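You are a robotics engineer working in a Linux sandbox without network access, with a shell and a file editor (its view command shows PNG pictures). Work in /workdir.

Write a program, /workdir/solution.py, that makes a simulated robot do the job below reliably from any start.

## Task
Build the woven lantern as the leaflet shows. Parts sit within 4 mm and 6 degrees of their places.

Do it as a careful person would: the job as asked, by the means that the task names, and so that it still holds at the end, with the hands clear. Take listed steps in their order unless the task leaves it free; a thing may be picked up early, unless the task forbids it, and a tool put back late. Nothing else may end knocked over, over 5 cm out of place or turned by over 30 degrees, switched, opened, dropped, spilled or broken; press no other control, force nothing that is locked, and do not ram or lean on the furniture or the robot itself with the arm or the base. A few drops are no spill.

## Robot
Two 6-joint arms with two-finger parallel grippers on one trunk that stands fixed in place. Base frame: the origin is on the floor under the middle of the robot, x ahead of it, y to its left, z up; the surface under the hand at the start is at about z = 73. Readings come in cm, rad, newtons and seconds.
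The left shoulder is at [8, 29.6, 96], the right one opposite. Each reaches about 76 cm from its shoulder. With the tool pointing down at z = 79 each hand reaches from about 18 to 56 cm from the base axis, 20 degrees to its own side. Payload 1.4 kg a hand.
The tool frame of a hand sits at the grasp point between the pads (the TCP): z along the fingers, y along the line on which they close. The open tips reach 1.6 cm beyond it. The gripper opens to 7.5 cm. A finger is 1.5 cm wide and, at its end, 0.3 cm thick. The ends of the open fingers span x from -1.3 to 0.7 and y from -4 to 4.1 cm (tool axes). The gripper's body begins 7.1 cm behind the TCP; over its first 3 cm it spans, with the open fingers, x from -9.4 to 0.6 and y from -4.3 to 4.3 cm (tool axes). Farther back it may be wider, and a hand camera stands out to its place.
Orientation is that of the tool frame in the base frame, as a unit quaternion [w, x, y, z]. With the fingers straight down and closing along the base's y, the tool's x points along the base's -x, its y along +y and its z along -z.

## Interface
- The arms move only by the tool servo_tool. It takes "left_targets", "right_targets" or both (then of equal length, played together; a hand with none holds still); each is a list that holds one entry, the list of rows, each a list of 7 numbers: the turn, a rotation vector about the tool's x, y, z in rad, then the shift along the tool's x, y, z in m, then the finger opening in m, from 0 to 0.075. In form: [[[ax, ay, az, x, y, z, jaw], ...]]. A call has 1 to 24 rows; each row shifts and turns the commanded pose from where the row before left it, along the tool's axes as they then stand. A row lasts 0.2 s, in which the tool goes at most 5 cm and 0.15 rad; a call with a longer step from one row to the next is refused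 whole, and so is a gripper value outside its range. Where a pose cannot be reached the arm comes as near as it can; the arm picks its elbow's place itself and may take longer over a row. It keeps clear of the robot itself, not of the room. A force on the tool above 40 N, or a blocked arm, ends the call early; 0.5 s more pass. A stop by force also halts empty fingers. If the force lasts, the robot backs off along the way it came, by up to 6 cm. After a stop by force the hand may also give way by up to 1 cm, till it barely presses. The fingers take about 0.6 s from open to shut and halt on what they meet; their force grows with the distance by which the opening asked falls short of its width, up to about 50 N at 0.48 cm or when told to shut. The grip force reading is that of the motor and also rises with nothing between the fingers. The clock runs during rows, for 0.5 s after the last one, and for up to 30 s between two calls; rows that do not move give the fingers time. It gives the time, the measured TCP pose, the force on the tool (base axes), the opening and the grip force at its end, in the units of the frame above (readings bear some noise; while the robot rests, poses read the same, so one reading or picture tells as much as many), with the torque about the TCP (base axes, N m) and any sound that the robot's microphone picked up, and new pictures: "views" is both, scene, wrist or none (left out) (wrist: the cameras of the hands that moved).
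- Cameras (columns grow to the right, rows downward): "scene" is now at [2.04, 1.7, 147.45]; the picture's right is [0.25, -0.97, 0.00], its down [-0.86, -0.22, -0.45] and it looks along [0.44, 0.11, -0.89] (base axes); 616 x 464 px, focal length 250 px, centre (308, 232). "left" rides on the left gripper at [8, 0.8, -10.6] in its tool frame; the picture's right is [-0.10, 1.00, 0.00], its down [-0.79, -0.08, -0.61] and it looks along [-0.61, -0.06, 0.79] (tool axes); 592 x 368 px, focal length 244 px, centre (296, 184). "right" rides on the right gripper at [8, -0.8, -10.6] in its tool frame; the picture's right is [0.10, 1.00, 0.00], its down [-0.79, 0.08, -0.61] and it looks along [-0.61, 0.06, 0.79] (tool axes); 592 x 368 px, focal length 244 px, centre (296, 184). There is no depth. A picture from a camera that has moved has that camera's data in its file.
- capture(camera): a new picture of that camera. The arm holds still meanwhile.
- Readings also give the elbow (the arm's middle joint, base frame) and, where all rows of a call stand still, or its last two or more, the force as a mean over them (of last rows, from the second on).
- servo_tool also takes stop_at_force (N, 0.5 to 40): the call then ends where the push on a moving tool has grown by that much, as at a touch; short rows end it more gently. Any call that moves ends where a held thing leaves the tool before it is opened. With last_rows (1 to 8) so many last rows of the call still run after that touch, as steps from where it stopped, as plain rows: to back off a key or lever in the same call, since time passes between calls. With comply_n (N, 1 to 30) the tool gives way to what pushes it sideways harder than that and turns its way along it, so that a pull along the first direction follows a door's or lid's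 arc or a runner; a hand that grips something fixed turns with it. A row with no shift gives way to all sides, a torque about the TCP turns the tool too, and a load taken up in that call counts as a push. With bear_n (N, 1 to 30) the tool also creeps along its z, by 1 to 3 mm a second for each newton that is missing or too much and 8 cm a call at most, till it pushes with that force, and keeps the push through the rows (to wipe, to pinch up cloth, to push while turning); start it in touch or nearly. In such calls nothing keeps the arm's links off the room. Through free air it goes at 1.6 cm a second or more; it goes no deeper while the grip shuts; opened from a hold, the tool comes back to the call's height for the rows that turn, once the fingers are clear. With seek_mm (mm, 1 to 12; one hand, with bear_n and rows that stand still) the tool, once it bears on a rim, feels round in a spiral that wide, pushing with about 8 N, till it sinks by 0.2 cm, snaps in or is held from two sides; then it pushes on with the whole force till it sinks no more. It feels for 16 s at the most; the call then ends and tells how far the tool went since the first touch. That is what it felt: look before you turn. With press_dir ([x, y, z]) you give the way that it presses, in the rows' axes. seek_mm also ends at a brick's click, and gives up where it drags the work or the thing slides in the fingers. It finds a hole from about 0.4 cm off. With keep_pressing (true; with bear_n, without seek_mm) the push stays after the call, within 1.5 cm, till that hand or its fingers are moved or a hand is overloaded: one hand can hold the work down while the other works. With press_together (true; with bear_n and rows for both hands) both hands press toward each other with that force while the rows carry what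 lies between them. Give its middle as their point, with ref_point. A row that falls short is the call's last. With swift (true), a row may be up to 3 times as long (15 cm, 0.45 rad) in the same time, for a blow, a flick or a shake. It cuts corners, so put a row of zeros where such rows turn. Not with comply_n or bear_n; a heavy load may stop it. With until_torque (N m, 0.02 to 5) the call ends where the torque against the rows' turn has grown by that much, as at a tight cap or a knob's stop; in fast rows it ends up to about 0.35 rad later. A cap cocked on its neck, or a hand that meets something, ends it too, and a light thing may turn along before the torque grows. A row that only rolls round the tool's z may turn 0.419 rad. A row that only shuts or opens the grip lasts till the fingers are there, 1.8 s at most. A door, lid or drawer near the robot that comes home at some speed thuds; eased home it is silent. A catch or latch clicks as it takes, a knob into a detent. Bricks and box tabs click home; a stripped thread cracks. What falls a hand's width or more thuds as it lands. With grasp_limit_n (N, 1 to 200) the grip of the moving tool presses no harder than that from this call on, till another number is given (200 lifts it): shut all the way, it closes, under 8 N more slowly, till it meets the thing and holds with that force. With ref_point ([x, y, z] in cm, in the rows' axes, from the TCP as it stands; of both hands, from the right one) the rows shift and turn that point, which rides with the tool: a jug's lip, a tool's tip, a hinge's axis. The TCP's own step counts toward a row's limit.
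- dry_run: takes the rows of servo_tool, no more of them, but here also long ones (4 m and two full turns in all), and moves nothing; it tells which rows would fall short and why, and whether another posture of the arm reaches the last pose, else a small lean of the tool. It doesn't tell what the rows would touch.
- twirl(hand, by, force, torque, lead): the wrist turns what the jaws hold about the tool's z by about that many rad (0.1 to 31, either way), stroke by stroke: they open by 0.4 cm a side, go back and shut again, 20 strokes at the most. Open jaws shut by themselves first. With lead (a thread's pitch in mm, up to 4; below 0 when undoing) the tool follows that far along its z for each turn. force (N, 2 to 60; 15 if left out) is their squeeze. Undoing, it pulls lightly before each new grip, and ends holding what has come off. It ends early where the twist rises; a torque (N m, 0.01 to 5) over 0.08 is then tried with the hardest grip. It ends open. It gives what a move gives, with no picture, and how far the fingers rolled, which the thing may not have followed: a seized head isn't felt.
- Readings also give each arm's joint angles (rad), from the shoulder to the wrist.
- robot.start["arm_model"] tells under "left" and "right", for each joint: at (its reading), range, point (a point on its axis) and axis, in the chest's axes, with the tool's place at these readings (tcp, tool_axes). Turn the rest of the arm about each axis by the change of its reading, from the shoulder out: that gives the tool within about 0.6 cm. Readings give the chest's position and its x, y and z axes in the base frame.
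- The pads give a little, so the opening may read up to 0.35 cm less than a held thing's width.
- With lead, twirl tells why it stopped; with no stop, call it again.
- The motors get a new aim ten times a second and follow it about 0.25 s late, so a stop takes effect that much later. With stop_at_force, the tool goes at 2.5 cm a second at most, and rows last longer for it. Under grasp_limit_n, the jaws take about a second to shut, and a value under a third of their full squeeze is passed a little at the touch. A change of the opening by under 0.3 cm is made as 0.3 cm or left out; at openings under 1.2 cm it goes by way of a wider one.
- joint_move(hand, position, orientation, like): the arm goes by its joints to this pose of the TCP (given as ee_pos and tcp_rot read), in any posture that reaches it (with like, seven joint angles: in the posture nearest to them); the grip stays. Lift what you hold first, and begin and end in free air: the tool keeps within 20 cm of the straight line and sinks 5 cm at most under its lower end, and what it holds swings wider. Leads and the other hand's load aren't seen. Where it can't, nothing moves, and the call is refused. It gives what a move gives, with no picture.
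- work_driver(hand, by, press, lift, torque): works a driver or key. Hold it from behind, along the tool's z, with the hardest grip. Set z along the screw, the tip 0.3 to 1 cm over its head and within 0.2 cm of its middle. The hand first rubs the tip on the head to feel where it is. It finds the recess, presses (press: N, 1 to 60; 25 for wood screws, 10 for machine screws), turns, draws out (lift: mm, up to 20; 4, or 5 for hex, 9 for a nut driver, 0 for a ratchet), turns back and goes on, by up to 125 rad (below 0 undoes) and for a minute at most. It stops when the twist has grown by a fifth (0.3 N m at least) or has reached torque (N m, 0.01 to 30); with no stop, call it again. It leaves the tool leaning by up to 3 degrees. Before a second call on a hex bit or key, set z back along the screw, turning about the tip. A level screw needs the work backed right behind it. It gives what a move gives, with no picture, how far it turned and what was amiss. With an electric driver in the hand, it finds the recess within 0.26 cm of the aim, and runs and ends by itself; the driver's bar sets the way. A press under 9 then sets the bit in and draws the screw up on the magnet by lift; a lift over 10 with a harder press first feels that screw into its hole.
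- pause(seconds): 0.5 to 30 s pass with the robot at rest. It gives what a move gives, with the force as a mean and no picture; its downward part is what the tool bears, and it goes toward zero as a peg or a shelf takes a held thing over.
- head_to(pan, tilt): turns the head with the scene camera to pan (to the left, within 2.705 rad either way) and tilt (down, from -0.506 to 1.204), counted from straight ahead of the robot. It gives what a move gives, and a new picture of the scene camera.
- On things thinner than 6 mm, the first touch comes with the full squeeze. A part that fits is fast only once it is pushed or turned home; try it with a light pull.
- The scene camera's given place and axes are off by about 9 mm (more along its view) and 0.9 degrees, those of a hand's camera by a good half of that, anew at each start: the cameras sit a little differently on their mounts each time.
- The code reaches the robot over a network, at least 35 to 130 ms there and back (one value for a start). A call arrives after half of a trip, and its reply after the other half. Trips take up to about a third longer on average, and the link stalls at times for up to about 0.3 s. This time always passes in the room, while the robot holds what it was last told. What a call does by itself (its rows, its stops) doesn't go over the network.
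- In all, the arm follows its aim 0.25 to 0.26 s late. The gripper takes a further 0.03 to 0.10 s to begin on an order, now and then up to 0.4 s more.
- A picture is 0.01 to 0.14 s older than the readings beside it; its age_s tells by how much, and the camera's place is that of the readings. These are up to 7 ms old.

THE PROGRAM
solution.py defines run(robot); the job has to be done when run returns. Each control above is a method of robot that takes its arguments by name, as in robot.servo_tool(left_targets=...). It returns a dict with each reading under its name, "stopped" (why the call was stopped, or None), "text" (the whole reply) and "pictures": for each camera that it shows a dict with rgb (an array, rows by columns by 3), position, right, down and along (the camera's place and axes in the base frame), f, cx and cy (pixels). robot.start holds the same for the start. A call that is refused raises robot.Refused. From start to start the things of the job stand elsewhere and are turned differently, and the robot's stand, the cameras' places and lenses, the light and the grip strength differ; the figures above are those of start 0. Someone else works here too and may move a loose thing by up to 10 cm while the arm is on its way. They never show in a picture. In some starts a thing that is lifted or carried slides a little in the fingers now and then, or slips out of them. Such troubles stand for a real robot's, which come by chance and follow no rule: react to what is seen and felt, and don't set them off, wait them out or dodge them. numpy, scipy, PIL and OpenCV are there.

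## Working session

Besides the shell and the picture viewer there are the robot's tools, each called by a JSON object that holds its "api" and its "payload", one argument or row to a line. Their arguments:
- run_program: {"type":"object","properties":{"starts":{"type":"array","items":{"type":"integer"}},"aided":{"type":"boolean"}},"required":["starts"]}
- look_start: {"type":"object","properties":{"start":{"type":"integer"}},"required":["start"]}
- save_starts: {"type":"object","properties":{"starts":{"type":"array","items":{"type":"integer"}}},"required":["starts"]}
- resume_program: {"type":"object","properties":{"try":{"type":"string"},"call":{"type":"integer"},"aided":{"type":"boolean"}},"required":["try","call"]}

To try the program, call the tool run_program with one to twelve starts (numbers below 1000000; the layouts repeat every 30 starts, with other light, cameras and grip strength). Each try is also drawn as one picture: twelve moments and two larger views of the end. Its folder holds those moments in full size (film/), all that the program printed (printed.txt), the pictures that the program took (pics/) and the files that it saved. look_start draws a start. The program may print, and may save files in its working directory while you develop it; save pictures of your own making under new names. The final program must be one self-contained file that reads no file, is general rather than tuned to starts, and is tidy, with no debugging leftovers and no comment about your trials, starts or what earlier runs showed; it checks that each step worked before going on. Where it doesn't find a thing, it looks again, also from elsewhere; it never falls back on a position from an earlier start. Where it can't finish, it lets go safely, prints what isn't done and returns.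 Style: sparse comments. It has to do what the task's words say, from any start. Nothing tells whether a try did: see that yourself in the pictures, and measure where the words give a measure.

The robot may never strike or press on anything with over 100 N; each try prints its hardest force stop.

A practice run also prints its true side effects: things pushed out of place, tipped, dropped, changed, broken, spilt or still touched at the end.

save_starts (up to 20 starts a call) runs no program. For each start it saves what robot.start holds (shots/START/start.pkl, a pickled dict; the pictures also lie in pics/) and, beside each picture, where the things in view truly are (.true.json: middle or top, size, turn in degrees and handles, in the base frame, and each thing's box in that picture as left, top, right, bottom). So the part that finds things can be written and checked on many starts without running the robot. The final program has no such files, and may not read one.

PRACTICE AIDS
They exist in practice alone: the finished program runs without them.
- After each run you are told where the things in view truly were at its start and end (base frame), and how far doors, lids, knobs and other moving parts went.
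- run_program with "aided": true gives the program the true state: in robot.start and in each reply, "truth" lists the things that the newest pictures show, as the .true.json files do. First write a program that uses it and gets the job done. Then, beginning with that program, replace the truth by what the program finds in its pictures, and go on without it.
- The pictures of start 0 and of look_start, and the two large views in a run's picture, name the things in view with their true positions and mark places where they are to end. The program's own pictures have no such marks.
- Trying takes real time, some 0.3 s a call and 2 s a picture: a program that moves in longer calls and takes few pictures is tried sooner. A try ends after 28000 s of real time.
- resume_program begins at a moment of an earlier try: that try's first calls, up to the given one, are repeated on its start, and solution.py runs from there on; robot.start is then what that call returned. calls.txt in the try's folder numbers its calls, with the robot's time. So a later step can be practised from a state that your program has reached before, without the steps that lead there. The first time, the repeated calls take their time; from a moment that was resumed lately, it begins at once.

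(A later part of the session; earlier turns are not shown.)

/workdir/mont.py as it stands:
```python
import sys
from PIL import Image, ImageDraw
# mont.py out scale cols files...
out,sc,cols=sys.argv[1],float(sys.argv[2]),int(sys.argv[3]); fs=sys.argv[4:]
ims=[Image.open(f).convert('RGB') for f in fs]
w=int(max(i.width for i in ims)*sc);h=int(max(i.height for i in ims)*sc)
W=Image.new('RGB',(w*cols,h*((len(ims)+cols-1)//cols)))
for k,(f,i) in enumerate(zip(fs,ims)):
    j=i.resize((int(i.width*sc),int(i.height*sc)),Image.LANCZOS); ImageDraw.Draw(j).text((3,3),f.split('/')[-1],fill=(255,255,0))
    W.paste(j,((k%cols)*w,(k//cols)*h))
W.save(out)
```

```bash
cd /workdir; cat fing.py cal3.py; cat lay.txt
```

```text
import pickle
from vis import *
from base import q2R
np.set_printoptions(suppress=True,precision=2,linewidth=160)
ZO=np.array([1.2,0.5,-0.5,-1.2,-2,-3,-4.5]); TH=np.array([0.3,0.5,0.7,0.9,1.2,1.6,2.1])
ZI=np.array([1.0,0.5,0,-1,-2,-3]); XI=np.array([-0.7,-1.5,-2.2,-3.0,-3.8,-4.9]); ZT=1.55
def model(m,gap=7.5):
    th,xi,zt=m[:7],m[7:13],m[13]; P=[];D=[]
    for s in(-1,1):
        z=np.linspace(1.0,-4.2,24); P.append(np.c_[m[14]+0*z,s*(gap/2+np.interp(-z,-ZO,th)),z]); D.append(np.tile([0,s,0.3],(24,1)))
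        z=np.linspace(1.0,-2.8,16); P.append(np.c_[np.interp(-z,-ZI,xi),s*gap/2+0*z,z]); D.append(np.tile([0,-s,0],(16,1)))
        P.append(np.array([[m[14],s*(gap/2+y),zt] for y in(0.1,0.15,0.2)])); D.append(np.tile([0.7,0,0.7],(3,1)))
    return np.vstack(P),np.vstack(D)
def scan(im,u,n,reach):
    s=np.arange(-reach-1,reach+1.01,0.25); v=sample(im,u[:,None]+s[:,None]*n[:,None])
    g=np.nan_to_num(v[:,6:]-v[:,:-6]); k=np.clip(g.argmax(1),2,g.shape[1]-3); i=np.arange(len(u))
    w=np.stack([np.maximum(g[i,np.clip(k+j,0,g.shape[1]-1)]-0.5*g[i,k],0) for j in range(-6,7)],1)
    return s[k+3]+0.25*(w@np.arange(-6,7))/(w.sum(1)+1e-9),g[i,k]
def normals(cam,P,D):
    u=cam.px(P); n=np.zeros_like(u)
    for a,b in[(0,24),(24,40),(40,43),(43,67),(67,83),(83,86)]:
        t=np.gradient(u[a:b],axis=0); n[a:b]=np.c_[t[:,1],-t[:,0]]
    n/=np.linalg.norm(n,axis=1)[:,None]; return n*np.sign(np.sum(n*(cam.px(P+.01*D)-u),1))[:,None]
data=[]
m=np.r_[TH,XI,ZT,0.6]
for h in['left','right']:
  for s in range(30):
    st=pickle.load(open(f'shots/{s}/start.pkl','rb')); p=st['pictures'][h]; c=cam_of(p); R=q2R(st[h+'_tcp_rot']); t=np.array(st[h+'_ee_pos'])
    cam=Cam(R.T@c.R,R.T@(c.c-t),p); im=p['rgb'].max(2).astype(np.float32); im=np.log(im+10)
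    P,D=model(m); n=normals(cam,P,D); best=[]; sm=cv2.GaussianBlur(im,(0,0),1.5)
    G=np.stack(np.meshgrid(np.arange(-1.2,1.21,.15),np.arange(-1.2,1.21,.15),np.arange(-1.8,1.81,.3)),-1).reshape(-1,3)@cam.R.T
    u=cam.px(P[None]-G[:,None]); sc=np.nansum(np.clip(sample(sm,u+3*n)-sample(sm,u-3*n),-.6,.6),1)
    data.append([im,cam,np.r_[0,0,0,G[sc.argmax()]],p,h])
def mv(cam,v): return Cam(rot(v[:3])@cam.R,cam.c+v[3:],cam.p)
for it,reach in enumerate([7,6,5,4,3,3,2,2,2,2]):
    N=len(data); A=np.zeros((15+6*N,)*2); b=np.zeros(15+6*N); rs=[]
    for i,(im,cam,v,p,h) in enumerate(data):
        P,D=model(m); c=mv(cam,v); u=c.px(P); n=normals(c,P,D); r,st=scan(im,u,n,reach)
        J=np.stack([np.sum((c.px(model(m+1e-4*e)[0])-u)*n,1) for e in np.eye(15)]+[np.sum((mv(cam,v+1e-4*e).px(P)-u)*n,1) for e in np.eye(6)],1)/1e-4
        w=(st>0.2)/(1+(r/(0.3*reach))**2)/0.5**2; ix=np.r_[:15,15+6*i:21+6*i]
        A[np.ix_(ix,ix)]+=J.T@(J*w[:,None]); b[ix]+=J.T@(w*r); pr=1/np.r_[[.008]*3,[.45]*3]**2
        A[ix[15:],ix[15:]]+=pr; b[ix[15:]]-=pr*v; rs.append(np.median(abs(r)))
    M=np.c_[np.zeros((6,15)),np.tile(np.diag([50,50,50,1,1,1]),N)]/N*2000; A+=M.T@M; b-=M.T@(M[:,15:]@np.concatenate([d[2] for d in data]))
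    A[np.arange(15),np.arange(15)]+=4; x=np.linalg.solve(A,b); m=m+x[:15]
    for i,d in enumerate(data): d[2]=d[2]+x[15+6*i:21+6*i]
print(m,np.array(rs)); V=np.array([np.r_[np.degrees(d[2][:3]),d[2][3:]@d[1].R] for d in data]); print(V[:30].mean(0),V[30:].mean(0),V.std(0),abs(V).max(0))
o=[]
for im,cam,v,p,h in [data[i] for i in(3,11,20,33,41,55)]:
    a=cv2.resize(p['rgb'][120:330,110:490],None,fx=1.6,fy=1.6)
    for q in mv(cam,v).px(model(m)[0]): cv2.circle(a,(int((q[0]-110+.5)*1.6),int((q[1]-120+.5)*1.6)),1,(255,0,0),-1)
    o.append(a)
cv2.imwrite('pics/a.png',np.vstack([np.hstack(o[:3]),np.hstack(o[3:])])[...,::-1])
print(data[0][1].c,data[0][1].R.T.round(4).tolist(),data[30][1].c)
import pickle,sys
from vis import *
from kin import Arm
from scipy.optimize import least_squares
np.set_printoptions(suppress=True,precision=3,linewidth=160)
for run in ['006_start5','006_start7']:
    L=pickle.load(open(f'runs/{run}/log.pkl','rb'))
    a=Arm(L[0]['arm_model']['left'],np.array(L[0]['chest position']))
    t=[t for t in L[0]['truth'] if 'foot' in t['name']][0]; F=np.array(t['centre']); yaw=np.radians(t['yaw']); C=np.r_[F[:2],75.2]; D=[]
    for k,r in enumerate(L[:18]):
        if k and 'left' in r['pictures']:
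            p=r['pictures']['left']; c0=cam_of(p); cam,I,res,Ps=fit_foot(p,c0,F,yaw); Ps,U,N,W=fit_foot.last
            ok=abs(res)<0.8; Ps,U,N=Ps[ok],U[ok],N[ok]
            rad=np.hypot(*(Ps-C)[:,:2].T); ang=np.arctan2(*(Ps-C)[:,1::-1].T); ah=np.round((ang-yaw)/(np.pi/4))*np.pi/4+yaw
            D.append((c0,np.array(r['left_joint angles'])[a.idx],Ps,U,N,rad<7.5,np.c_[np.cos(ah),np.sin(ah),0*ah]))
    def tau(q):
        p,R,P,A=a.fk(q); 
        M=[(P[2],1.2,2),(P[3],1.0,3),(P[4],0.5,4),(p+R@[-4.4,0,-11],0.9,6)]
        return np.array([sum(m*9.8*np.cross((x-P[j])/100,[0,0,-1])@A[j] for x,m,n in M if j<n) for j in range(6)])
    TA=[tau(d[1]) for d in D]; FK=[a.fk(d[1]) for d in D]; n=len(D)
    def f(x):
        o=[]
        for i,(c0,q,Ps,U,N,hole,dr) in enumerate(D):
            p,R,_,_=FK[i]; p2,R2,_,_=a.fk(q+x[:6]+x[15:21]*TA[i]+x[30+6*i:36+6*i]); Dm=R2@R.T
            c=p2+Dm@(c0.c-p); Rc=Dm@c0.R; c=c+Rc@x[9:12]; Rc=Rc@rot(x[6:9])
            P=Ps+hole[:,None]*dr*x[21]; P[:,2]+=np.where(P[:,2]>74,x[22],0)
            P=C+(P-C)@rot([0,0,x[14]]).T+np.r_[x[12:14],0]
            v=(P-c)@Rc; v=v[:,:2]/v[:,2:]; v=v*(1+x[23]+x[24]*(v**2).sum(1,keepdims=True)); u=c0.o+c0.f*v+x[27:29]
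            o.append((np.sum((U-u)*N,1)-np.where(hole,x[25],x[26]))/0.4)
        return np.r_[np.concatenate(o),x/sg]
    sg=np.r_[[0.03]*6,[0.01]*3,[0.5]*3,0.04,0.04,0.01,[0.005]*6,0.1,0.3,0.03,0.05,0.5,0.5,3,3,1,[0.002]*(6*n)]
    s=least_squares(f,np.zeros(len(sg)),x_scale=sg,max_nfev=6); x=s.x; sd=np.sqrt(np.diag(np.linalg.inv(s.jac.T@s.jac)))
    print(run,'rms',(s.fun[:-len(sg)]*0.4).std(),'dq',np.degrees(x[:6]),'mount',np.degrees(x[6:9]),x[9:12],'foot',x[12:14],'sag',np.degrees(x[15:21]))
    print('RH,top,f,k1,bias hole,rim,pp',x[21:29],sd[21:29],'lash',np.degrees(x[30:].reshape(-1,6).std(0)))
== 0 [31.61, 23.67, 96.57] [27.23, -3.46, 96.58] [0.251, 1.103] [0.01, 0.01, 96.02] f [250.4, 244.1, 244.1]
    drilled lantern foot [28.8, 28.0, 74.5] [16.0, 16.0, 3.1] 21.0 [73.0, 76.1]
    battery candle [59.8, -0.4, 76.3] [3.8, 3.8, 6.6] -155.0 [73.0, 79.6]
    wide openwork band [41.4, 50.1, 74.5] [13.4, 13.4, 2.9] -93.0 [73.0, 75.9]
    striped lantern band [29.6, -22.0, 74.5] [12.4, 12.4, 2.9] -35.0 [73.0, 75.9]
    narrow openwork band [59.6, 63.4, 74.5] [11.3, 11.3, 2.9] 109.0 [73.0, 75.9]
    red lantern band [26.9, 50.8, 74.5] [10.3, 10.3, 2.9] 85.0 [73.0, 75.9]
    black lantern crown [30.4, 5.5, 74.3] [9.3, 9.3, 2.7] 91.0 [73.0, 75.7]
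    leaflet [67.7, 28.3, 86.3] [42.0, 19.3, 26.5] -82.0 [73.0, 99.5]
   ribs [(40.5, -4.3, 90.0, 18.1, 0.8), (40.5, -0.1, 90.0, 18.1, 0.8), (40.5, 4.1, 90.0, 18.1, 0.8), (40.5, 8.3, 90.0, 18.1, 0.8), (45.5, -4.3, 90.0, 18.1, 0.8), (45.5, -0.1, 90.0, 18.1, 0.8), (45.5, 4.1, 90.0, 18.1, 0.8), (45.5, 8.3, 90.0, 18.1, 0.8)]
== 1 [32.01, 9.51, 96.62] [24.78, -47.23, 102.2] [0.192, 1.089] [0.02, -0.01, 95.99] f [269.1, 244.1, 244.1]
    drilled lantern foot [32.6, 18.0, 74.5] [16.0, 16.0, 3.1] 102.0 [73.0, 76.1]
    battery candle [60.2, -5.9, 76.3] [3.8, 3.8, 6.6] -19.0 [73.0, 79.6]
    wide openwork band [46.7, 36.7, 74.5] [13.4, 13.4, 2.9] -89.0 [73.0, 75.9]
    striped lantern band [32.7, -8.8, 74.5] [12.4, 12.4, 2.9] -103.0 [73.0, 75.9]
    narrow openwork band [49.7, 57.6, 74.5] [11.3, 11.3, 2.9] -85.0 [73.0, 75.9]
    red lantern band [31.2, 36.7, 74.5] [10.3, 10.3, 2.9] -165.0 [73.0, 75.9]
    black lantern crown [53.0, -25.8, 74.3] [9.3, 9.3, 2.7] 101.0 [73.0, 75.7]
    cream inner hoop [31.8, -59.5, 73.7] [16.7, 16.7, 1.4] -90.0 [73.0, 74.4]
   ribs [(45.5, -14.3, 90.0, 18.1, 0.8), (45.5, -10.1, 90.0, 18.1, 0.8), (45.5, -5.9, 90.0, 18.1, 0.8), (45.5, -1.7, 90.0, 18.1, 0.8), (50.5, -14.3, 90.0, 18.1, 0.8), (50.5, -10.1, 90.0, 18.1, 0.8), (50.5, -5.9, 90.0, 18.1, 0.8), (50.5, -1.7, 90.0, 18.1, 0.8)]
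== 2 [31.33, 11.56, 99.91] [31.39, -11.47, 99.88] [0.178, 1.087] [-0.01, -0.01, 96.02] f [278.1, 244.1, 244.1]
    drilled lantern foot [49.9, 20.7, 74.5] [16.0, 16.0, 3.1] -103.0 [73.0, 76.1]
    battery candle [37.7, -1.8, 76.3] [3.8, 3.8, 6.6] -162.0 [73.0, 79.6]
    black lantern band [30.4, 57.5, 74.5] [14.4, 14.4, 2.9] -67.0 [73.0, 75.9]
    wide openwork band [52.0, 39.3, 74.5] [13.4, 13.4, 2.9] -96.0 [73.0, 75.9]
    striped lantern band [31.7, -22.0, 74.5] [12.4, 12.4, 2.9] 43.0 [73.0, 75.9]
    narrow openwork band [60.0, 55.5, 74.5] [11.3, 11.3, 2.9] 7.0 [73.0, 75.9]
    red lantern band [28.3, 36.5, 74.5] [10.3, 10.3, 2.9] -67.0 [73.0, 75.9]
    black lantern crown [27.6, -0.1, 74.3] [9.3, 9.3, 2.7] -8.0 [73.0, 75.7]
   ribs [(45.5, -9.3, 90.0, 18.1, 0.8), (45.5, -5.1, 90.0, 18.1, 0.8), (45.5, -0.9, 90.0, 18.1, 0.8), (45.5, 3.3, 90.0, 18.1, 0.8), (50.5, -9.3, 90.0, 18.1, 0.8), (50.5, -5.1, 90.0, 18.1, 0.8), (50.5, -0.9, 90.0, 18.1, 0.8), (50.5, 3.3, 90.0, 18.1, 0.8)]
== 3 [32.36, 8.4, 96.63] [31.09, -12.18, 96.6] [0.108, 1.129] [0.02, 0.0, 95.99] f [296.1, 244.1, 244.1]
    drilled lantern foot [41.9, 16.1, 74.5] [16.0, 16.0, 3.1] 133.0 [73.0, 76.1]
    battery candle [24.1, 14.9, 76.3] [3.8, 3.8, 6.6] 20.0 [73.0, 79.6]
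    black lantern band [35.2, 55.1, 74.5] [14.4, 14.4, 2.9] 84.0 [73.0, 75.9]
    wide openwork band [40.6, 37.2, 74.5] [13.4, 13.4, 2.9] -91.0 [73.0, 75.9]
    striped lantern band [28.4, -27.9, 74.5] [12.4, 12.4, 2.9] -83.0 [73.0, 75.9]
    narrow openwork band [54.2, 55.2, 74.5] [11.3, 11.3, 2.9] -51.0 [73.0, 75.9]
    red lantern band [21.9, 32.4, 74.5] [10.3, 10.3, 2.9] 80.0 [73.0, 75.9]
    black lantern crown [30.3, -2.3, 74.3] [9.3, 9.3, 2.7] -84.0 [73.0, 75.7]
   ribs [(40.5, -14.3, 90.0, 18.1, 0.8), (40.5, -10.1, 90.0, 18.1, 0.8), (40.5, -5.9, 90.0, 18.1, 0.8), (40.5, -1.7, 90.0, 18.1, 0.8), (45.5, -14.3, 90.0, 18.1, 0.8), (45.5, -10.1, 90.0, 18.1, 0.8), (45.5, -5.9, 90.0, 18.1, 0.8), (45.5, -1.7, 90.0, 18.1, 0.8)]
== 4 [31.59, 11.08, 96.57] [34.21, -19.74, 96.61] [0.192, 1.08] [-0.01, 0.01, 95.99] f [273.2, 244.1, 244.1]
    drilled lantern foot [43.9, 13.6, 74.5] [16.0, 16.0, 3.1] 177.0 [73.0, 76.1]
    battery candle [64.5, -13.1, 76.3] [3.8, 3.8, 6.6] 53.0 [73.0, 79.6]
    black lantern band [37.0, 52.9, 74.5] [14.4, 14.4, 2.9] 107.0 [73.0, 75.9]
    wide openwork band [49.0, 33.3, 74.5] [13.4, 13.4, 2.9] -62.0 [73.0, 75.9]
    striped lantern band [34.9, -34.2, 74.5] [12.4, 12.4, 2.9] 117.0 [73.0, 75.9]
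    narrow openwork band [67.1, 49.8, 74.5] [11.3, 11.3, 2.9] -167.0 [73.0, 75.9]
    red lantern band [27.5, 24.6, 74.5] [10.3, 10.3, 2.9] -100.0 [73.0, 75.9]
    black lantern crown [27.8, 5.7, 74.3] [9.3, 9.3, 2.7] -160.0 [73.0, 75.7]
   ribs [(45.5, -19.3, 90.0, 18.1, 0.8), (45.5, -15.1, 90.0, 18.1, 0.8), (45.5, -10.9, 90.0, 18.1, 0.8), (45.5, -6.7, 90.0, 18.1, 0.8), (50.5, -19.3, 90.0, 18.1, 0.8), (50.5, -15.1, 90.0, 18.1, 0.8), (50.5, -10.9, 90.0, 18.1, 0.8), (50.5, -6.7, 90.0, 18.1, 0.8)]
== 5 [28.82, 16.84, 101.22] [31.95, -9.19, 96.63] [0.382, 1.093] [-0.02, 0.01, 96.0] f [252.3, 244.1, 244.1]
    drilled lantern foot [44.7, 18.8, 74.5] [16.0, 16.0, 3.1] 51.0 [73.0, 76.1]
    battery candle [20.3, 8.4, 76.3] [3.8, 3.8, 6.6] 43.0 [73.0, 79.6]
    black lantern band [27.2, 52.1, 74.5] [14.4, 14.4, 2.9] 11.0 [73.0, 75.9]
    wide openwork band [46.7, 41.4, 74.5] [13.4, 13.4, 2.9] 156.0 [73.0, 75.9]
    striped lantern band [31.4, -18.1, 74.5] [12.4, 12.4, 2.9] 89.0 [73.0, 75.9]
    narrow openwork band [44.4, 61.2, 74.5] [11.3, 11.3, 2.9] -83.0 [73.0, 75.9]
    red lantern band [23.7, 35.2, 74.5] [10.3, 10.3, 2.9] -170.0 [73.0, 75.9]
    black lantern crown [26.7, -4.0, 74.3] [9.3, 9.3, 2.7] 88.0 [73.0, 75.7]
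   ribs [(40.5, -9.3, 90.0, 18.1, 0.8), (40.5, -5.1, 90.0, 18.1, 0.8), (40.5, -0.9, 90.0, 18.1, 0.8), (40.5, 3.3, 90.0, 18.1, 0.8), (45.5, -9.3, 90.0, 18.1, 0.8), (45.5, -5.1, 90.0, 18.1, 0.8), (45.5, -0.9, 90.0, 18.1, 0.8), (45.5, 3.3, 90.0, 18.1, 0.8)]
== 6 [26.82, 5.08, 96.61] [29.14, -16.1, 100.39] [0.182, 1.066] [0.0, 0.0, 95.99] f [245.8, 244.1, 244.1]
    drilled lantern foot [41.8, 13.3, 74.5] [16.0, 16.0, 3.1] 84.0 [73.0, 76.1]
    battery candle [27.1, 11.9, 76.3] [3.8, 3.8, 6.6] 164.0 [73.0, 79.6]
    black lantern band [27.9, 50.1, 74.5] [14.4, 14.4, 2.9] -107.0 [73.0, 75.9]
    wide openwork band [46.0, 30.7, 74.5] [13.4, 13.4, 2.9] -178.0 [73.0, 75.9]
    striped lantern band [36.0, -32.2, 74.5] [12.4, 12.4, 2.9] 50.0 [73.0, 75.9]
    narrow openwork band [49.9, 49.7, 74.5] [11.3, 11.3, 2.9] 28.0 [73.0, 75.9]
    red lantern band [24.8, 28.6, 74.5] [10.3, 10.3, 2.9] -81.0 [73.0, 75.9]
    black lantern crown [24.0, -9.2, 74.3] [9.3, 9.3, 2.7] 166.0 [73.0, 75.7]
   ribs [(40.5, -19.3, 90.0, 18.1, 0.8), (40.5, -15.1, 90.0, 18.1, 0.8), (40.5, -10.9, 90.0, 18.1, 0.8), (40.5, -6.7, 90.0, 18.1, 0.8), (45.5, -19.3, 90.0, 18.1, 0.8), (45.5, -15.1, 90.0, 18.1, 0.8), (45.5, -10.9, 90.0, 18.1, 0.8), (45.5, -6.7, 90.0, 18.1, 0.8)]
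== 7 [30.36, 14.26, 96.59] [32.45, -8.61, 96.6] [0.253, 1.093] [0.0, -0.0, 96.0] f [251.8, 244.1, 244.1]
    drilled lantern foot [41.4, 17.3, 74.5] [16.0, 16.0, 3.1] -72.0 [73.0, 76.1]
    battery candle [23.6, 17.6, 76.3] [3.8, 3.8, 6.6] 93.0 [73.0, 79.6]
    black lantern band [29.3, 61.1, 74.5] [14.4, 14.4, 2.9] 167.0 [73.0, 75.9]
    wide openwork band [43.5, 37.6, 74.5] [13.4, 13.4, 2.9] -92.0 [73.0, 75.9]
    striped lantern band [39.7, -21.2, 74.5] [12.4, 12.4, 2.9] -159.0 [73.0, 75.9]
    narrow openwork band [64.8, 47.3, 74.5] [11.3, 11.3, 2.9] -137.0 [73.0, 75.9]
    red lantern band [26.2, 42.6, 74.5] [10.3, 10.3, 2.9] -4.0 [73.0, 75.9]
    black lantern crown [24.0, 27.2, 74.3] [9.3, 9.3, 2.7] 9.0 [73.0, 75.7]
   ribs [(40.5, -9.3, 90.0, 18.1, 0.8), (40.5, -5.1, 90.0, 18.1, 0.8), (40.5, -0.9, 90.0, 18.1, 0.8), (40.5, 3.3, 90.0, 18.1, 0.8), (45.5, -9.3, 90.0, 18.1, 0.8), (45.5, -5.1, 90.0, 18.1, 0.8), (45.5, -0.9, 90.0, 18.1, 0.8), (45.5, 3.3, 90.0, 18.1, 0.8)]
== 8 [29.04, 16.66, 99.91] [30.32, -14.13, 96.58] [0.267, 1.072] [0.01, 0.01, 95.99] f [242.7, 244.1, 244.1]
    drilled lantern foot [35.2, 22.2, 74.5] [16.0, 16.0, 3.1] 162.0 [73.0, 76.1]
    battery candle [17.9, 13.0, 76.3] [3.8, 3.8, 6.6] 82.0 [73.0, 79.6]
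    black lantern band [33.1, 60.5, 74.5] [14.4, 14.4, 2.9] 15.0 [73.0, 75.9]
    wide openwork band [38.7, 41.8, 74.5] [13.4, 13.4, 2.9] 101.0 [73.0, 75.9]
    striped lantern band [30.3, -22.2, 74.5] [12.4, 12.4, 2.9] 91.0 [73.0, 75.9]
    narrow openwork band [53.0, 61.3, 74.5] [11.3, 11.3, 2.9] 154.0 [73.0, 75.9]
    red lantern band [22.3, 39.1, 74.5] [10.3, 10.3, 2.9] -178.0 [73.0, 75.9]
    black lantern crown [26.3, -4.2, 74.3] [9.3, 9.3, 2.7] -54.0 [73.0, 75.7]
   ribs [(40.5, -9.3, 90.0, 18.1, 0.8), (40.5, -5.1, 90.0, 18.1, 0.8), (40.5, -0.9, 90.0, 18.1, 0.8), (40.5, 3.3, 90.0, 18.1, 0.8), (45.5, -9.3, 90.0, 18.1, 0.8), (45.5, -5.1, 90.0, 18.1, 0.8), (45.5, -0.9, 90.0, 18.1, 0.8), (45.5, 3.3, 90.0, 18.1, 0.8)]
== 9 [26.91, 5.38, 96.58] [35.57, -22.3, 96.61] [0.168, 1.087] [0.01, -0.0, 96.0] f [309.2, 244.1, 244.1]
< truncated lines 179-237 >
... (45.5, -15.1, 90.0, 18.1, 0.8), (45.5, -10.9, 90.0, 18.1, 0.8), (45.5, -6.7, 90.0, 18.1, 0.8)]
== 15 [30.88, 12.7, 96.62] [30.43, -13.65, 96.59] [0.41, 1.141] [-0.01, -0.01, 96.0] f [259.5, 244.1, 244.1]
    drilled lantern foot [41.4, 21.3, 74.5] [16.0, 16.0, 3.1] 53.0 [73.0, 76.1]
    battery candle [20.3, 15.8, 76.3] [3.8, 3.8, 6.6] 164.0 [73.0, 79.6]
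    black lantern band [26.7, 61.5, 74.5] [14.4, 14.4, 2.9] -6.0 [73.0, 75.9]
    wide openwork band [48.2, 41.7, 74.5] [13.4, 13.4, 2.9] -94.0 [73.0, 75.9]
    striped lantern band [35.5, -21.4, 74.5] [12.4, 12.4, 2.9] -1.0 [73.0, 75.9]
    narrow openwork band [53.8, 61.5, 74.5] [11.3, 11.3, 2.9] -22.0 [73.0, 75.9]
    red lantern band [29.0, 43.4, 74.5] [10.3, 10.3, 2.9] 82.0 [73.0, 75.9]
    black lantern crown [23.7, -5.9, 74.3] [9.3, 9.3, 2.7] -91.0 [73.0, 75.7]
   ribs [(40.5, -9.3, 90.0, 18.1, 0.8), (40.5, -5.1, 90.0, 18.1, 0.8), (40.5, -0.9, 90.0, 18.1, 0.8), (40.5, 3.3, 90.0, 18.1, 0.8), (45.5, -9.3, 90.0, 18.1, 0.8), (45.5, -5.1, 90.0, 18.1, 0.8), (45.5, -0.9, 90.0, 18.1, 0.8), (45.5, 3.3, 90.0, 18.1, 0.8)]
== 16 [28.05, 43.29, 99.07] [35.43, -25.16, 96.55] [0.213, 1.175] [0.0, 0.01, 95.99] f [291.6, 244.1, 244.1]
    drilled lantern foot [27.3, 14.3, 74.5] [16.0, 16.0, 3.1] 11.0 [73.0, 76.1]
    battery candle [47.5, 3.2, 76.3] [3.8, 3.8, 6.6] 95.0 [73.0, 79.6]
    black lantern band [30.7, 46.7, 74.5] [14.4, 14.4, 2.9] 98.0 [73.0, 75.9]
    wide openwork band [47.9, 20.4, 74.5] [13.4, 13.4, 2.9] -82.0 [73.0, 75.9]
    striped lantern band [25.8, -22.4, 74.5] [12.4, 12.4, 2.9] 110.0 [73.0, 75.9]
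    narrow openwork band [52.6, 46.1, 74.5] [11.3, 11.3, 2.9] 171.0 [73.0, 75.9]
    red lantern band [30.3, 30.8, 74.5] [10.3, 10.3, 2.9] -95.0 [73.0, 75.9]
    black lantern crown [25.1, -1.6, 74.3] [9.3, 9.3, 2.7] -2.0 [73.0, 75.7]
   ribs [(40.5, -19.3, 90.0, 18.1, 0.8), (40.5, -15.1, 90.0, 18.1, 0.8), (40.5, -10.9, 90.0, 18.1, 0.8), (40.5, -6.7, 90.0, 18.1, 0.8), (45.5, -19.3, 90.0, 18.1, 0.8), (45.5, -15.1, 90.0, 18.1, 0.8), (45.5, -10.9, 90.0, 18.1, 0.8), (45.5, -6.7, 90.0, 18.1, 0.8)]
== 17 [30.64, 13.15, 96.58] [25.5, -46.67, 96.52] [0.45, 1.004] [0.01, -0.01, 96.01] f [279.9, 244.1, 244.1]
    drilled lantern foot [42.9, 15.1, 74.5] [16.0, 16.0, 3.1] -93.0 [73.0, 76.1]
    battery candle [24.1, 17.0, 76.3] [3.8, 3.8, 6.6] 152.0 [73.0, 79.6]
    black lantern band [26.6, 53.8, 74.5] [14.4, 14.4, 2.9] -90.0 [73.0, 75.9]
    wide openwork band [43.1, 42.3, 74.5] [13.4, 13.4, 2.9] -173.0 [73.0, 75.9]
    striped lantern band [55.6, -22.8, 74.5] [12.4, 12.4, 2.9] -101.0 [73.0, 75.9]
    narrow openwork band [60.3, 51.0, 74.5] [11.3, 11.3, 2.9] 63.0 [73.0, 75.9]
    red lantern band [25.0, 37.2, 74.5] [10.3, 10.3, 2.9] -59.0 [73.0, 75.9]
    black lantern crown [23.8, 6.2, 74.3] [9.3, 9.3, 2.7] 64.0 [73.0, 75.7]
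   ribs [(40.5, -14.3, 90.0, 18.1, 0.8), (40.5, -10.1, 90.0, 18.1, 0.8), (40.5, -5.9, 90.0, 18.1, 0.8), (40.5, -1.7, 90.0, 18.1, 0.8), (45.5, -14.3, 90.0, 18.1, 0.8), (45.5, -10.1, 90.0, 18.1, 0.8), (45.5, -5.9, 90.0, 18.1, 0.8), (45.5, -1.7, 90.0, 18.1, 0.8)]
== 18 [29.55, 15.34, 99.07] [25.72, -46.18, 101.6] [0.08, 1.063] [-0.01, 0.0, 96.0] f [257.8, 244.1, 244.1]
    drilled lantern foot [51.5, 15.6, 74.5] [16.0, 16.0, 3.1] 2.0 [73.0, 76.1]
    battery candle [29.5, -4.9, 76.3] [3.8, 3.8, 6.6] -62.0 [73.0, 79.6]
    black lantern band [33.5, 58.1, 74.5] [14.4, 14.4, 2.9] 99.0 [73.0, 75.9]
    wide openwork band [51.9, 38.6, 74.5] [13.4, 13.4, 2.9] -103.0 [73.0, 75.9]
    striped lantern band [40.3, -29.5, 74.5] [12.4, 12.4, 2.9] -30.0 [73.0, 75.9]
    narrow openwork band [53.7, 55.3, 74.5] [11.3, 11.3, 2.9] -106.0 [73.0, 75.9]
    red lantern band [30.6, 35.0, 74.5] [10.3, 10.3, 2.9] -89.0 [73.0, 75.9]
    black lantern crown [34.1, 16.6, 74.3] [9.3, 9.3, 2.7] -86.0 [73.0, 75.7]
   ribs [(45.5, -14.3, 90.0, 18.1, 0.8), (45.5, -10.1, 90.0, 18.1, 0.8), (45.5, -5.9, 90.0, 18.1, 0.8), (45.5, -1.7, 90.0, 18.1, 0.8), (50.5, -14.3, 90.0, 18.1, 0.8), (50.5, -10.1, 90.0, 18.1, 0.8), (50.5, -5.9, 90.0, 18.1, 0.8), (50.5, -1.7, 90.0, 18.1, 0.8)]
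== 19 [30.39, 13.75, 96.6] [31.24, -12.08, 96.63] [0.304, 1.108] [-0.01, 0.01, 95.98] f [277.6, 244.1, 244.1]
    drilled lantern foot [35.5, 19.0, 74.5] [16.0, 16.0, 3.1] -119.0 [73.0, 76.1]
    battery candle [28.3, -16.9, 76.3] [3.8, 3.8, 6.6] 166.0 [73.0, 79.6]
    wide openwork band [48.4, 38.9, 74.5] [13.4, 13.4, 2.9] -94.0 [73.0, 75.9]
    striped lantern band [46.1, -24.5, 74.5] [12.4, 12.4, 2.9] 68.0 [73.0, 75.9]
    narrow openwork band [55.5, 63.6, 74.5] [11.3, 11.3, 2.9] 170.0 [73.0, 75.9]
    red lantern band [32.2, 41.0, 74.5] [10.3, 10.3, 2.9] -81.0 [73.0, 75.9]
    black lantern crown [28.8, -1.3, 74.3] [9.3, 9.3, 2.7] -145.0 [73.0, 75.7]
   ribs [(45.5, -9.3, 90.0, 18.1, 0.8), (45.5, -5.1, 90.0, 18.1, 0.8), (45.5, -0.9, 90.0, 18.1, 0.8), (45.5, 3.3, 90.0, 18.1, 0.8), (50.5, -9.3, 90.0, 18.1, 0.8), (50.5, -5.1, 90.0, 18.1, 0.8), (50.5, -0.9, 90.0, 18.1, 0.8), (50.5, 3.3, 90.0, 18.1, 0.8)]
== 20 [31.5, 11.35, 98.59] [30.82, -12.83, 96.59] [0.229, 1.094] [-0.02, 0.01, 95.98] f [261.4, 244.1, 244.1]
    drilled lantern foot [42.2, 17.7, 74.5] [16.0, 16.0, 3.1] 112.0 [73.0, 76.1]
    battery candle [19.9, 21.6, 76.3] [3.8, 3.8, 6.6] -171.0 [73.0, 79.6]
    black lantern band [26.0, 61.5, 74.5] [14.4, 14.4, 2.9] -109.0 [73.0, 75.9]
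    wide openwork band [42.9, 37.6, 74.5] [13.4, 13.4, 2.9] 180.0 [73.0, 75.9]
    striped lantern band [25.5, -26.2, 74.5] [12.4, 12.4, 2.9] 47.0 [73.0, 75.9]
    narrow openwork band [49.0, 61.4, 74.5] [11.3, 11.3, 2.9] 121.0 [73.0, 75.9]
    red lantern band [27.3, 37.5, 74.5] [10.3, 10.3, 2.9] 45.0 [73.0, 75.9]
    black lantern crown [28.5, -0.2, 74.3] [9.3, 9.3, 2.7] -1.0 [73.0, 75.7]
   ribs [(40.5, -9.3, 90.0, 18.1, 0.8), (40.5, -5.1, 90.0, 18.1, 0.8), (40.5, -0.9, 90.0, 18.1, 0.8), (40.5, 3.3, 90.0, 18.1, 0.8), (45.5, -9.3, 90.0, 18.1, 0.8), (45.5, -5.1, 90.0, 18.1, 0.8), (45.5, -0.9, 90.0, 18.1, 0.8), (45.5, 3.3, 90.0, 18.1, 0.8)]
== 21 [25.74, 9.03, 99.96] [29.4, -16.08, 100.28] [0.293, 1.147] [0.0, 0.01, 96.01] f [267.1, 244.1, 244.1]
    drilled lantern foot [44.3, 15.0, 74.5] [16.0, 16.0, 3.1] 18.0 [73.0, 76.1]
    battery candle [27.6, 10.9, 76.3] [3.8, 3.8, 6.6] -116.0 [73.0, 79.6]
    black lantern band [23.3, 53.5, 74.5] [14.4, 14.4, 2.9] -89.0 [73.0, 75.9]
    wide openwork band [45.9, 35.2, 74.5] [13.4, 13.4, 2.9] -102.0 [73.0, 75.9]
    striped lantern band [37.3, -30.0, 74.5] [12.4, 12.4, 2.9] -41.0 [73.0, 75.9]
    narrow openwork band [47.0, 53.2, 74.5] [11.3, 11.3, 2.9] -153.0 [73.0, 75.9]
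    red lantern band [22.7, 24.1, 74.5] [10.3, 10.3, 2.9] -168.0 [73.0, 75.9]
    black lantern crown [23.8, -2.7, 74.3] [9.3, 9.3, 2.7] 137.0 [73.0, 75.7]
   ribs [(40.5, -14.3, 90.0, 18.1, 0.8), (40.5, -10.1, 90.0, 18.1, 0.8), (40.5, -5.9, 90.0, 18.1, 0.8), (40.5, -1.7, 90.0, 18.1, 0.8), (45.5, -14.3, 90.0, 18.1, 0.8), (45.5, -10.1, 90.0, 18.1, 0.8), (45.5, -5.9, 90.0, 18.1, 0.8), (45.5, -1.7, 90.0, 18.1, 0.8)]
== 22 [29.86, 15.12, 96.56] [26.6, -6.65, 96.57] [0.311, 1.155] [0.01, -0.01, 96.0] f [245.6, 244.1, 244.1]
    drilled lantern foot [43.9, 28.4, 74.5] [16.0, 16.0, 3.1] -177.0 [73.0, 76.1]
    battery candle [19.6, 18.0, 76.3] [3.8, 3.8, 6.6] -175.0 [73.0, 79.6]
    wide openwork band [46.6, 50.5, 74.5] [13.4, 13.4, 2.9] 80.0 [73.0, 75.9]
    striped lantern band [30.3, -22.4, 74.5] [12.4, 12.4, 2.9] -2.0 [73.0, 75.9]
    narrow openwork band [51.4, 67.6, 74.5] [11.3, 11.3, 2.9] -55.0 [73.0, 75.9]
    red lantern band [27.4, 43.7, 74.5] [10.3, 10.3, 2.9] 5.0 [73.0, 75.9]
    black lantern crown [23.5, -5.5, 74.3] [9.3, 9.3, 2.7] -125.0 [73.0, 75.7]
    leaflet [70.3, 17.9, 86.3] [42.0, 19.3, 26.5] -88.0 [73.0, 99.5]
   ribs [(40.5, -4.3, 90.0, 18.1, 0.8), (40.5, -0.1, 90.0, 18.1, 0.8), (40.5, 4.1, 90.0, 18.1, 0.8), (40.5, 8.3, 90.0, 18.1, 0.8), (45.5, -4.3, 90.0, 18.1, 0.8), (45.5, -0.1, 90.0, 18.1, 0.8), (45.5, 4.1, 90.0, 18.1, 0.8), (45.5, 8.3, 90.0, 18.1, 0.8)]
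== 23 [27.22, 3.21, 96.57] [31.78, -23.43, 101.06] [0.054, 1.077] [0.01, 0.01, 96.01] f [300.5, 244.1, 244.1]
    drilled lantern foot [51.6, 8.2, 74.5] [16.0, 16.0, 3.1] 4.0 [73.0, 76.1]
    battery candle [38.4, 2.6, 76.3] [3.8, 3.8, 6.6] -150.0 [73.0, 79.6]
    black lantern band [32.3, 44.6, 74.5] [14.4, 14.4, 2.9] 178.0 [73.0, 75.9]
    wide openwork band [55.3, 26.9, 74.5] [13.4, 13.4, 2.9] -86.0 [73.0, 75.9]
    striped lantern band [40.5, -39.8, 74.5] [12.4, 12.4, 2.9] -70.0 [73.0, 75.9]
    narrow openwork band [55.6, 44.4, 74.5] [11.3, 11.3, 2.9] 178.0 [73.0, 75.9]
    red lantern band [31.2, 14.3, 74.5] [10.3, 10.3, 2.9] -60.0 [73.0, 75.9]
    black lantern crown [32.7, -8.2, 74.3] [9.3, 9.3, 2.7] -58.0 [73.0, 75.7]
   ribs [(45.5, -24.3, 90.0, 18.1, 0.8), (45.5, -20.1, 90.0, 18.1, 0.8), (45.5, -15.9, 90.0, 18.1, 0.8), (45.5, -11.7, 90.0, 18.1, 0.8), (50.5, -24.3, 90.0, 18.1, 0.8), (50.5, -20.1, 90.0, 18.1, 0.8), (50.5, -15.9, 90.0, 18.1, 0.8), (50.5, -11.7, 90.0, 18.1, 0.8)]
== 24 [32.35, 8.88, 96.59] [30.51, -13.56, 99.97] [0.298, 1.094] [-0.0, -0.0, 96.0] f [254.1, 244.1, 244.1]
    drilled lantern foot [49.1, 19.9, 74.5] [16.0, 16.0, 3.1] 72.0 [73.0, 76.1]
    battery candle [33.0, 15.2, 76.3] [3.8, 3.8, 6.6] 125.0 [73.0, 79.6]
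    black lantern band [31.5, 60.9, 74.5] [14.4, 14.4, 2.9] 89.0 [73.0, 75.9]
    wide openwork band [52.6, 43.2, 74.5] [13.4, 13.4, 2.9] -109.0 [73.0, 75.9]
    striped lantern band [50.6, -21.9, 74.5] [12.4, 12.4, 2.9] 21.0 [73.0, 75.9]
    narrow openwork band [52.3, 62.1, 74.5] [11.3, 11.3, 2.9] -49.0 [73.0, 75.9]
    red lantern band [28.0, 34.4, 74.5] [10.3, 10.3, 2.9] 17.0 [73.0, 75.9]
    black lantern crown [32.6, -22.0, 74.3] [9.3, 9.3, 2.7] -87.0 [73.0, 75.7]
   ribs [(45.5, -9.3, 90.0, 18.1, 0.8), (45.5, -5.1, 90.0, 18.1, 0.8), (45.5, -0.9, 90.0, 18.1, 0.8), (45.5, 3.3, 90.0, 18.1, 0.8), (50.5, -9.3, 90.0, 18.1, 0.8), (50.5, -5.1, 90.0, 18.1, 0.8), (50.5, -0.9, 90.0, 18.1, 0.8), (50.5, 3.3, 90.0, 18.1, 0.8)]
== 25 [31.81, 10.56, 96.59] [33.78, -20.31, 96.59] [0.319, 1.117] [0.0, 0.01, 96.01] f [237.9, 244.1, 244.1]
    drilled lantern foot [33.2, 15.5, 74.5] [16.0, 16.0, 3.1] 17.0 [73.0, 76.1]
    battery candle [49.2, 13.3, 76.3] [3.8, 3.8, 6.6] 97.0 [73.0, 79.6]
    black lantern band [30.5, 52.7, 74.5] [14.4, 14.4, 2.9] -87.0 [73.0, 75.9]
    wide openwork band [45.1, 34.8, 74.5] [13.4, 13.4, 2.9] 85.0 [73.0, 75.9]
    striped lantern band [41.6, -27.2, 74.5] [12.4, 12.4, 2.9] -169.0 [73.0, 75.9]
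    narrow openwork band [51.8, 53.3, 74.5] [11.3, 11.3, 2.9] -135.0 [73.0, 75.9]
    red lantern band [30.7, 32.9, 74.5] [10.3, 10.3, 2.9] 96.0 [73.0, 75.9]
    black lantern crown [33.2, -9.8, 74.3] [9.3, 9.3, 2.7] -72.0 [73.0, 75.7]
   ribs [(45.5, -14.3, 90.0, 18.1, 0.8), (45.5, -10.1, 90.0, 18.1, 0.8), (45.5, -5.9, 90.0, 18.1, 0.8), (45.5, -1.7, 90.0, 18.1, 0.8), (50.5, -14.3, 90.0, 18.1, 0.8), (50.5, -10.1, 90.0, 18.1, 0.8), (50.5, -5.9, 90.0, 18.1, 0.8), (50.5, -1.7, 90.0, 18.1, 0.8)]
== 26 [28.68, 17.06, 99.78] [26.19, -7.77, 99.11] [0.323, 1.131] [-0.0, -0.01, 96.01] f [310.9, 244.1, 244.1]
    drilled lantern foot [45.9, 19.7, 74.5] [16.0, 16.0, 3.1] 113.0 [73.0, 76.1]
    battery candle [31.0, 29.5, 76.3] [3.8, 3.8, 6.6] -119.0 [73.0, 79.6]
    black lantern band [27.3, 61.0, 74.5] [14.4, 14.4, 2.9] -92.0 [73.0, 75.9]
    wide openwork band [43.8, 42.2, 74.5] [13.4, 13.4, 2.9] -95.0 [73.0, 75.9]
    striped lantern band [29.6, -21.4, 74.5] [12.4, 12.4, 2.9] 167.0 [73.0, 75.9]
    narrow openwork band [50.9, 60.1, 74.5] [11.3, 11.3, 2.9] 163.0 [73.0, 75.9]
    red lantern band [25.0, 41.0, 74.5] [10.3, 10.3, 2.9] 159.0 [73.0, 75.9]
    black lantern crown [27.2, 0.3, 74.3] [9.3, 9.3, 2.7] 157.0 [73.0, 75.7]
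   ribs [(40.5, -9.3, 90.0, 18.1, 0.8), (40.5, -5.1, 90.0, 18.1, 0.8), (40.5, -0.9, 90.0, 18.1, 0.8), (40.5, 3.3, 90.0, 18.1, 0.8), (45.5, -9.3, 90.0, 18.1, 0.8), (45.5, -5.1, 90.0, 18.1, 0.8), (45.5, -0.9, 90.0, 18.1, 0.8), (45.5, 3.3, 90.0, 18.1, 0.8)]
== 27 [31.25, 11.95, 96.58] [35.22, -17.94, 96.59] [0.257, 1.093] [0.0, 0.0, 95.99] f [273.6, 244.1, 244.1]
    drilled lantern foot [46.1, 20.3, 74.5] [16.0, 16.0, 3.1] 1.0 [73.0, 76.1]
    battery candle [26.8, 12.2, 76.3] [3.8, 3.8, 6.6] 107.0 [73.0, 79.6]
    black lantern band [30.6, 60.8, 74.5] [14.4, 14.4, 2.9] 174.0 [73.0, 75.9]
    wide openwork band [48.5, 40.1, 74.5] [13.4, 13.4, 2.9] -91.0 [73.0, 75.9]
    striped lantern band [35.1, -22.6, 74.5] [12.4, 12.4, 2.9] -175.0 [73.0, 75.9]
    narrow openwork band [51.9, 59.6, 74.5] [11.3, 11.3, 2.9] 31.0 [73.0, 75.9]
    red lantern band [32.1, 36.4, 74.5] [10.3, 10.3, 2.9] 14.0 [73.0, 75.9]
    black lantern crown [29.6, -4.1, 74.3] [9.3, 9.3, 2.7] 42.0 [73.0, 75.7]
   ribs [(45.5, -9.3, 90.0, 18.1, 0.8), (45.5, -5.1, 90.0, 18.1, 0.8), (45.5, -0.9, 90.0, 18.1, 0.8), (45.5, 3.3, 90.0, 18.1, 0.8), (50.5, -9.3, 90.0, 18.1, 0.8), (50.5, -5.1, 90.0, 18.1, 0.8), (50.5, -0.9, 90.0, 18.1, 0.8), (50.5, 3.3, 90.0, 18.1, 0.8)]
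== 28 [30.19, 14.18, 96.59] [32.22, -8.95, 96.59] [0.433, 1.122] [0.01, 0.0, 96.0] f [240.8, 244.1, 244.1]
    drilled lantern foot [31.9, 21.2, 74.5] [16.0, 16.0, 3.1] -6.0 [73.0, 76.1]
    battery candle [55.6, 23.5, 76.3] [3.8, 3.8, 6.6] 125.0 [73.0, 79.6]
    black lantern band [30.5, 56.8, 74.5] [14.4, 14.4, 2.9] -91.0 [73.0, 75.9]
    wide openwork band [46.7, 38.8, 74.5] [13.4, 13.4, 2.9] -95.0 [73.0, 75.9]
    striped lantern band [29.2, -13.3, 74.5] [12.4, 12.4, 2.9] -69.0 [73.0, 75.9]
    narrow openwork band [60.6, 57.9, 74.5] [11.3, 11.3, 2.9] -105.0 [73.0, 75.9]
    red lantern band [31.2, 38.8, 74.5] [10.3, 10.3, 2.9] -72.0 [73.0, 75.9]
    black lantern crown [30.3, 3.3, 74.3] [9.3, 9.3, 2.7] -27.0 [73.0, 75.7]
   ribs [(45.5, -9.3, 90.0, 18.1, 0.8), (45.5, -5.1, 90.0, 18.1, 0.8), (45.5, -0.9, 90.0, 18.1, 0.8), (45.5, 3.3, 90.0, 18.1, 0.8), (50.5, -9.3, 90.0, 18.1, 0.8), (50.5, -5.1, 90.0, 18.1, 0.8), (50.5, -0.9, 90.0, 18.1, 0.8), (50.5, 3.3, 90.0, 18.1, 0.8)]
== 29 [30.74, 13.47, 96.59] [30.21, -14.16, 96.6] [0.368, 1.15] [0.01, -0.02, 95.98] f [299.9, 244.1, 244.1]
    drilled lantern foot [44.3, 16.9, 74.5] [16.0, 16.0, 3.1] -50.0 [73.0, 76.1]
    battery candle [28.8, 23.5, 76.3] [3.8, 3.8, 6.6] -90.0 [73.0, 79.6]
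    black lantern band [27.6, 56.4, 74.5] [14.4, 14.4, 2.9] -114.0 [73.0, 75.9]
    wide openwork band [43.4, 37.4, 74.5] [13.4, 13.4, 2.9] -8.0 [73.0, 75.9]
    striped lantern band [30.3, -25.5, 74.5] [12.4, 12.4, 2.9] 170.0 [73.0, 75.9]
    narrow openwork band [53.2, 58.8, 74.5] [11.3, 11.3, 2.9] -99.0 [73.0, 75.9]
    red lantern band [26.0, 38.1, 74.5] [10.3, 10.3, 2.9] 171.0 [73.0, 75.9]
    black lantern crown [66.5, -5.7, 74.3] [9.3, 9.3, 2.7] 86.0 [73.0, 75.7]
   ribs [(40.5, -9.3, 90.0, 18.1, 0.8), (40.5, -5.1, 90.0, 18.1, 0.8), (40.5, -0.9, 90.0, 18.1, 0.8), (40.5, 3.3, 90.0, 18.1, 0.8), (45.5, -9.3, 90.0, 18.1, 0.8), (45.5, -5.1, 90.0, 18.1, 0.8), (45.5, -0.9, 90.0, 18.1, 0.8), (45.5, 3.3, 90.0, 18.1, 0.8)]
```

View /workdir/start0/pics/000_scene.png

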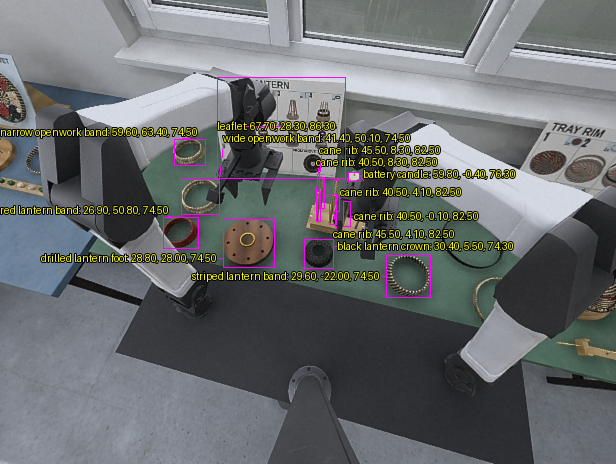

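```bash
cd /workdir; ls runs runs/005_start0 runs/005_start0/pics runs/006_start5/pics | head -90; python3 -c "
import pickle
st=pickle.load(open('shots/0/start.pkl','rb'))
import json
print(st['arm_model']['left']); print(st['arm_model']['right']['point'],st['arm_model']['right']['range'])
print([k for k in st.keys()])"
```

```text
runs:
002_start1
004_start0
005_start0
006_start5
006_start7
007_start0
007_start10
007_start12
007_start17
007_start22
007_start23
007_start28
007_start29
007_start4
007_start8

runs/005_start0:
calls.txt
film
film.png
log.pkl
pics
printed.txt
solution.py

runs/005_start0/pics:
000_left.json
000_left.png
000_right.json
000_right.png
000_scene.json
000_scene.png
002_left.json
002_left.png
003_left.json
003_left.png
004_left.json
004_left.png
006_left.json
006_left.png
007_left.json
007_left.png
008_left.json
008_left.png
009_left.json
009_left.png
011_left.json
011_left.png
013_left.json
013_left.png
016_left.json
016_left.png
017_left.json
017_left.png

runs/006_start5/pics:
000_left.json
000_left.png
000_right.json
000_right.png
000_scene.json
000_scene.png
003_left.json
003_left.png
004_left.json
004_left.png
006_left.json
006_left.png
007_left.json
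007_left.png
008_left.json
008_left.png
010_left.json
010_left.png
011_left.json
011_left.png
013_left.json
013_left.png
014_left.json
014_left.png
015_left.json
015_left.png
017_left.json
017_left.png
018_left.json
018_left.png
019_left.json
019_left.png
022_left.json
{'at': [0.20735, 0.1323, 0.0, 1.74097, 1.26711, 1.56853, 0.20263], 'range': [[-2.58309, 3.01942], [-1.53589, 2.05949], [0.0, 0.0], [0.03491, 3.05433], [-1.53589, 1.53589], [0.03491, 3.10669], [-2.05949, 2.05949]], 'point': [[6.0, 30.0, -4.09], [7.96, 29.59, 0.0], [7.96, 29.59, 0.0], [11.36, 28.87, 26.17], [36.0, 23.69, 24.6], [39.87, 22.87, 17.21], [36.01, 23.68, 13.67]], 'axis': [[0.0, 0.0, -1.0], [0.2059, 0.9786, 0.0], [0.0, 0.0, 0.0], [0.2059, 0.9786, 0.0], [0.2059, 0.9786, 0.0], [0.9786, -0.2059, 0.0013], [-0.0008, 0.0025, 1.0]], 'slides': [False, False, False, False, False, False, False], 'tcp': [31.62, 23.66, 0.57], 'tool_axes': [[-1.0, 0.0047, -0.0008], [0.0047, 1.0, -0.0025], [0.0008, -0.0025, -1.0]]}
[[6.0, -30.0, -4.09], [7.38, -28.56, 0.0], [7.38, -28.56, 0.0], [14.0, -21.67, 24.61], [31.48, -3.48, 24.64], [34.24, -0.61, 17.26], [31.53, -3.45, 13.71]] [[-2.58309, 3.01942], [-1.53589, 2.05949], [0.0, 0.0], [0.03491, 3.05433], [-1.53589, 1.53589], [0.03491, 3.10669], [-2.05949, 2.05949]]
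['stopped', 'text', 'time', 'left_ee_pos', 'left_tcp_rot', 'left_contact_force', 'left_ft_torque', 'left_finger_gap', 'left_finger_force', 'left_joint angles', 'left_elbow', 'right_ee_pos', 'right_tcp_rot', 'right_contact_force', 'right_ft_torque', 'right_finger_gap', 'right_finger_force', 'right_joint angles', 'right_elbow', 'chest position', 'chest axes', 'head pan, tilt', 'pictures', 'arm_model']
```

```bash
cd /workdir; python3 mont.py pics/a.png 0.85 3 runs/005_start0/pics/0{02,03,04,06,07,08,09,11,13}_left.png; ls pics
```

```text
a.png
b.png
leaf.png
leaf2.png
r2.png
r3.png
r4.png
scenes0.png
scenes12.png
scenes18.png
scenes24.png
scenes6.png
tleft.png
tright.png
```

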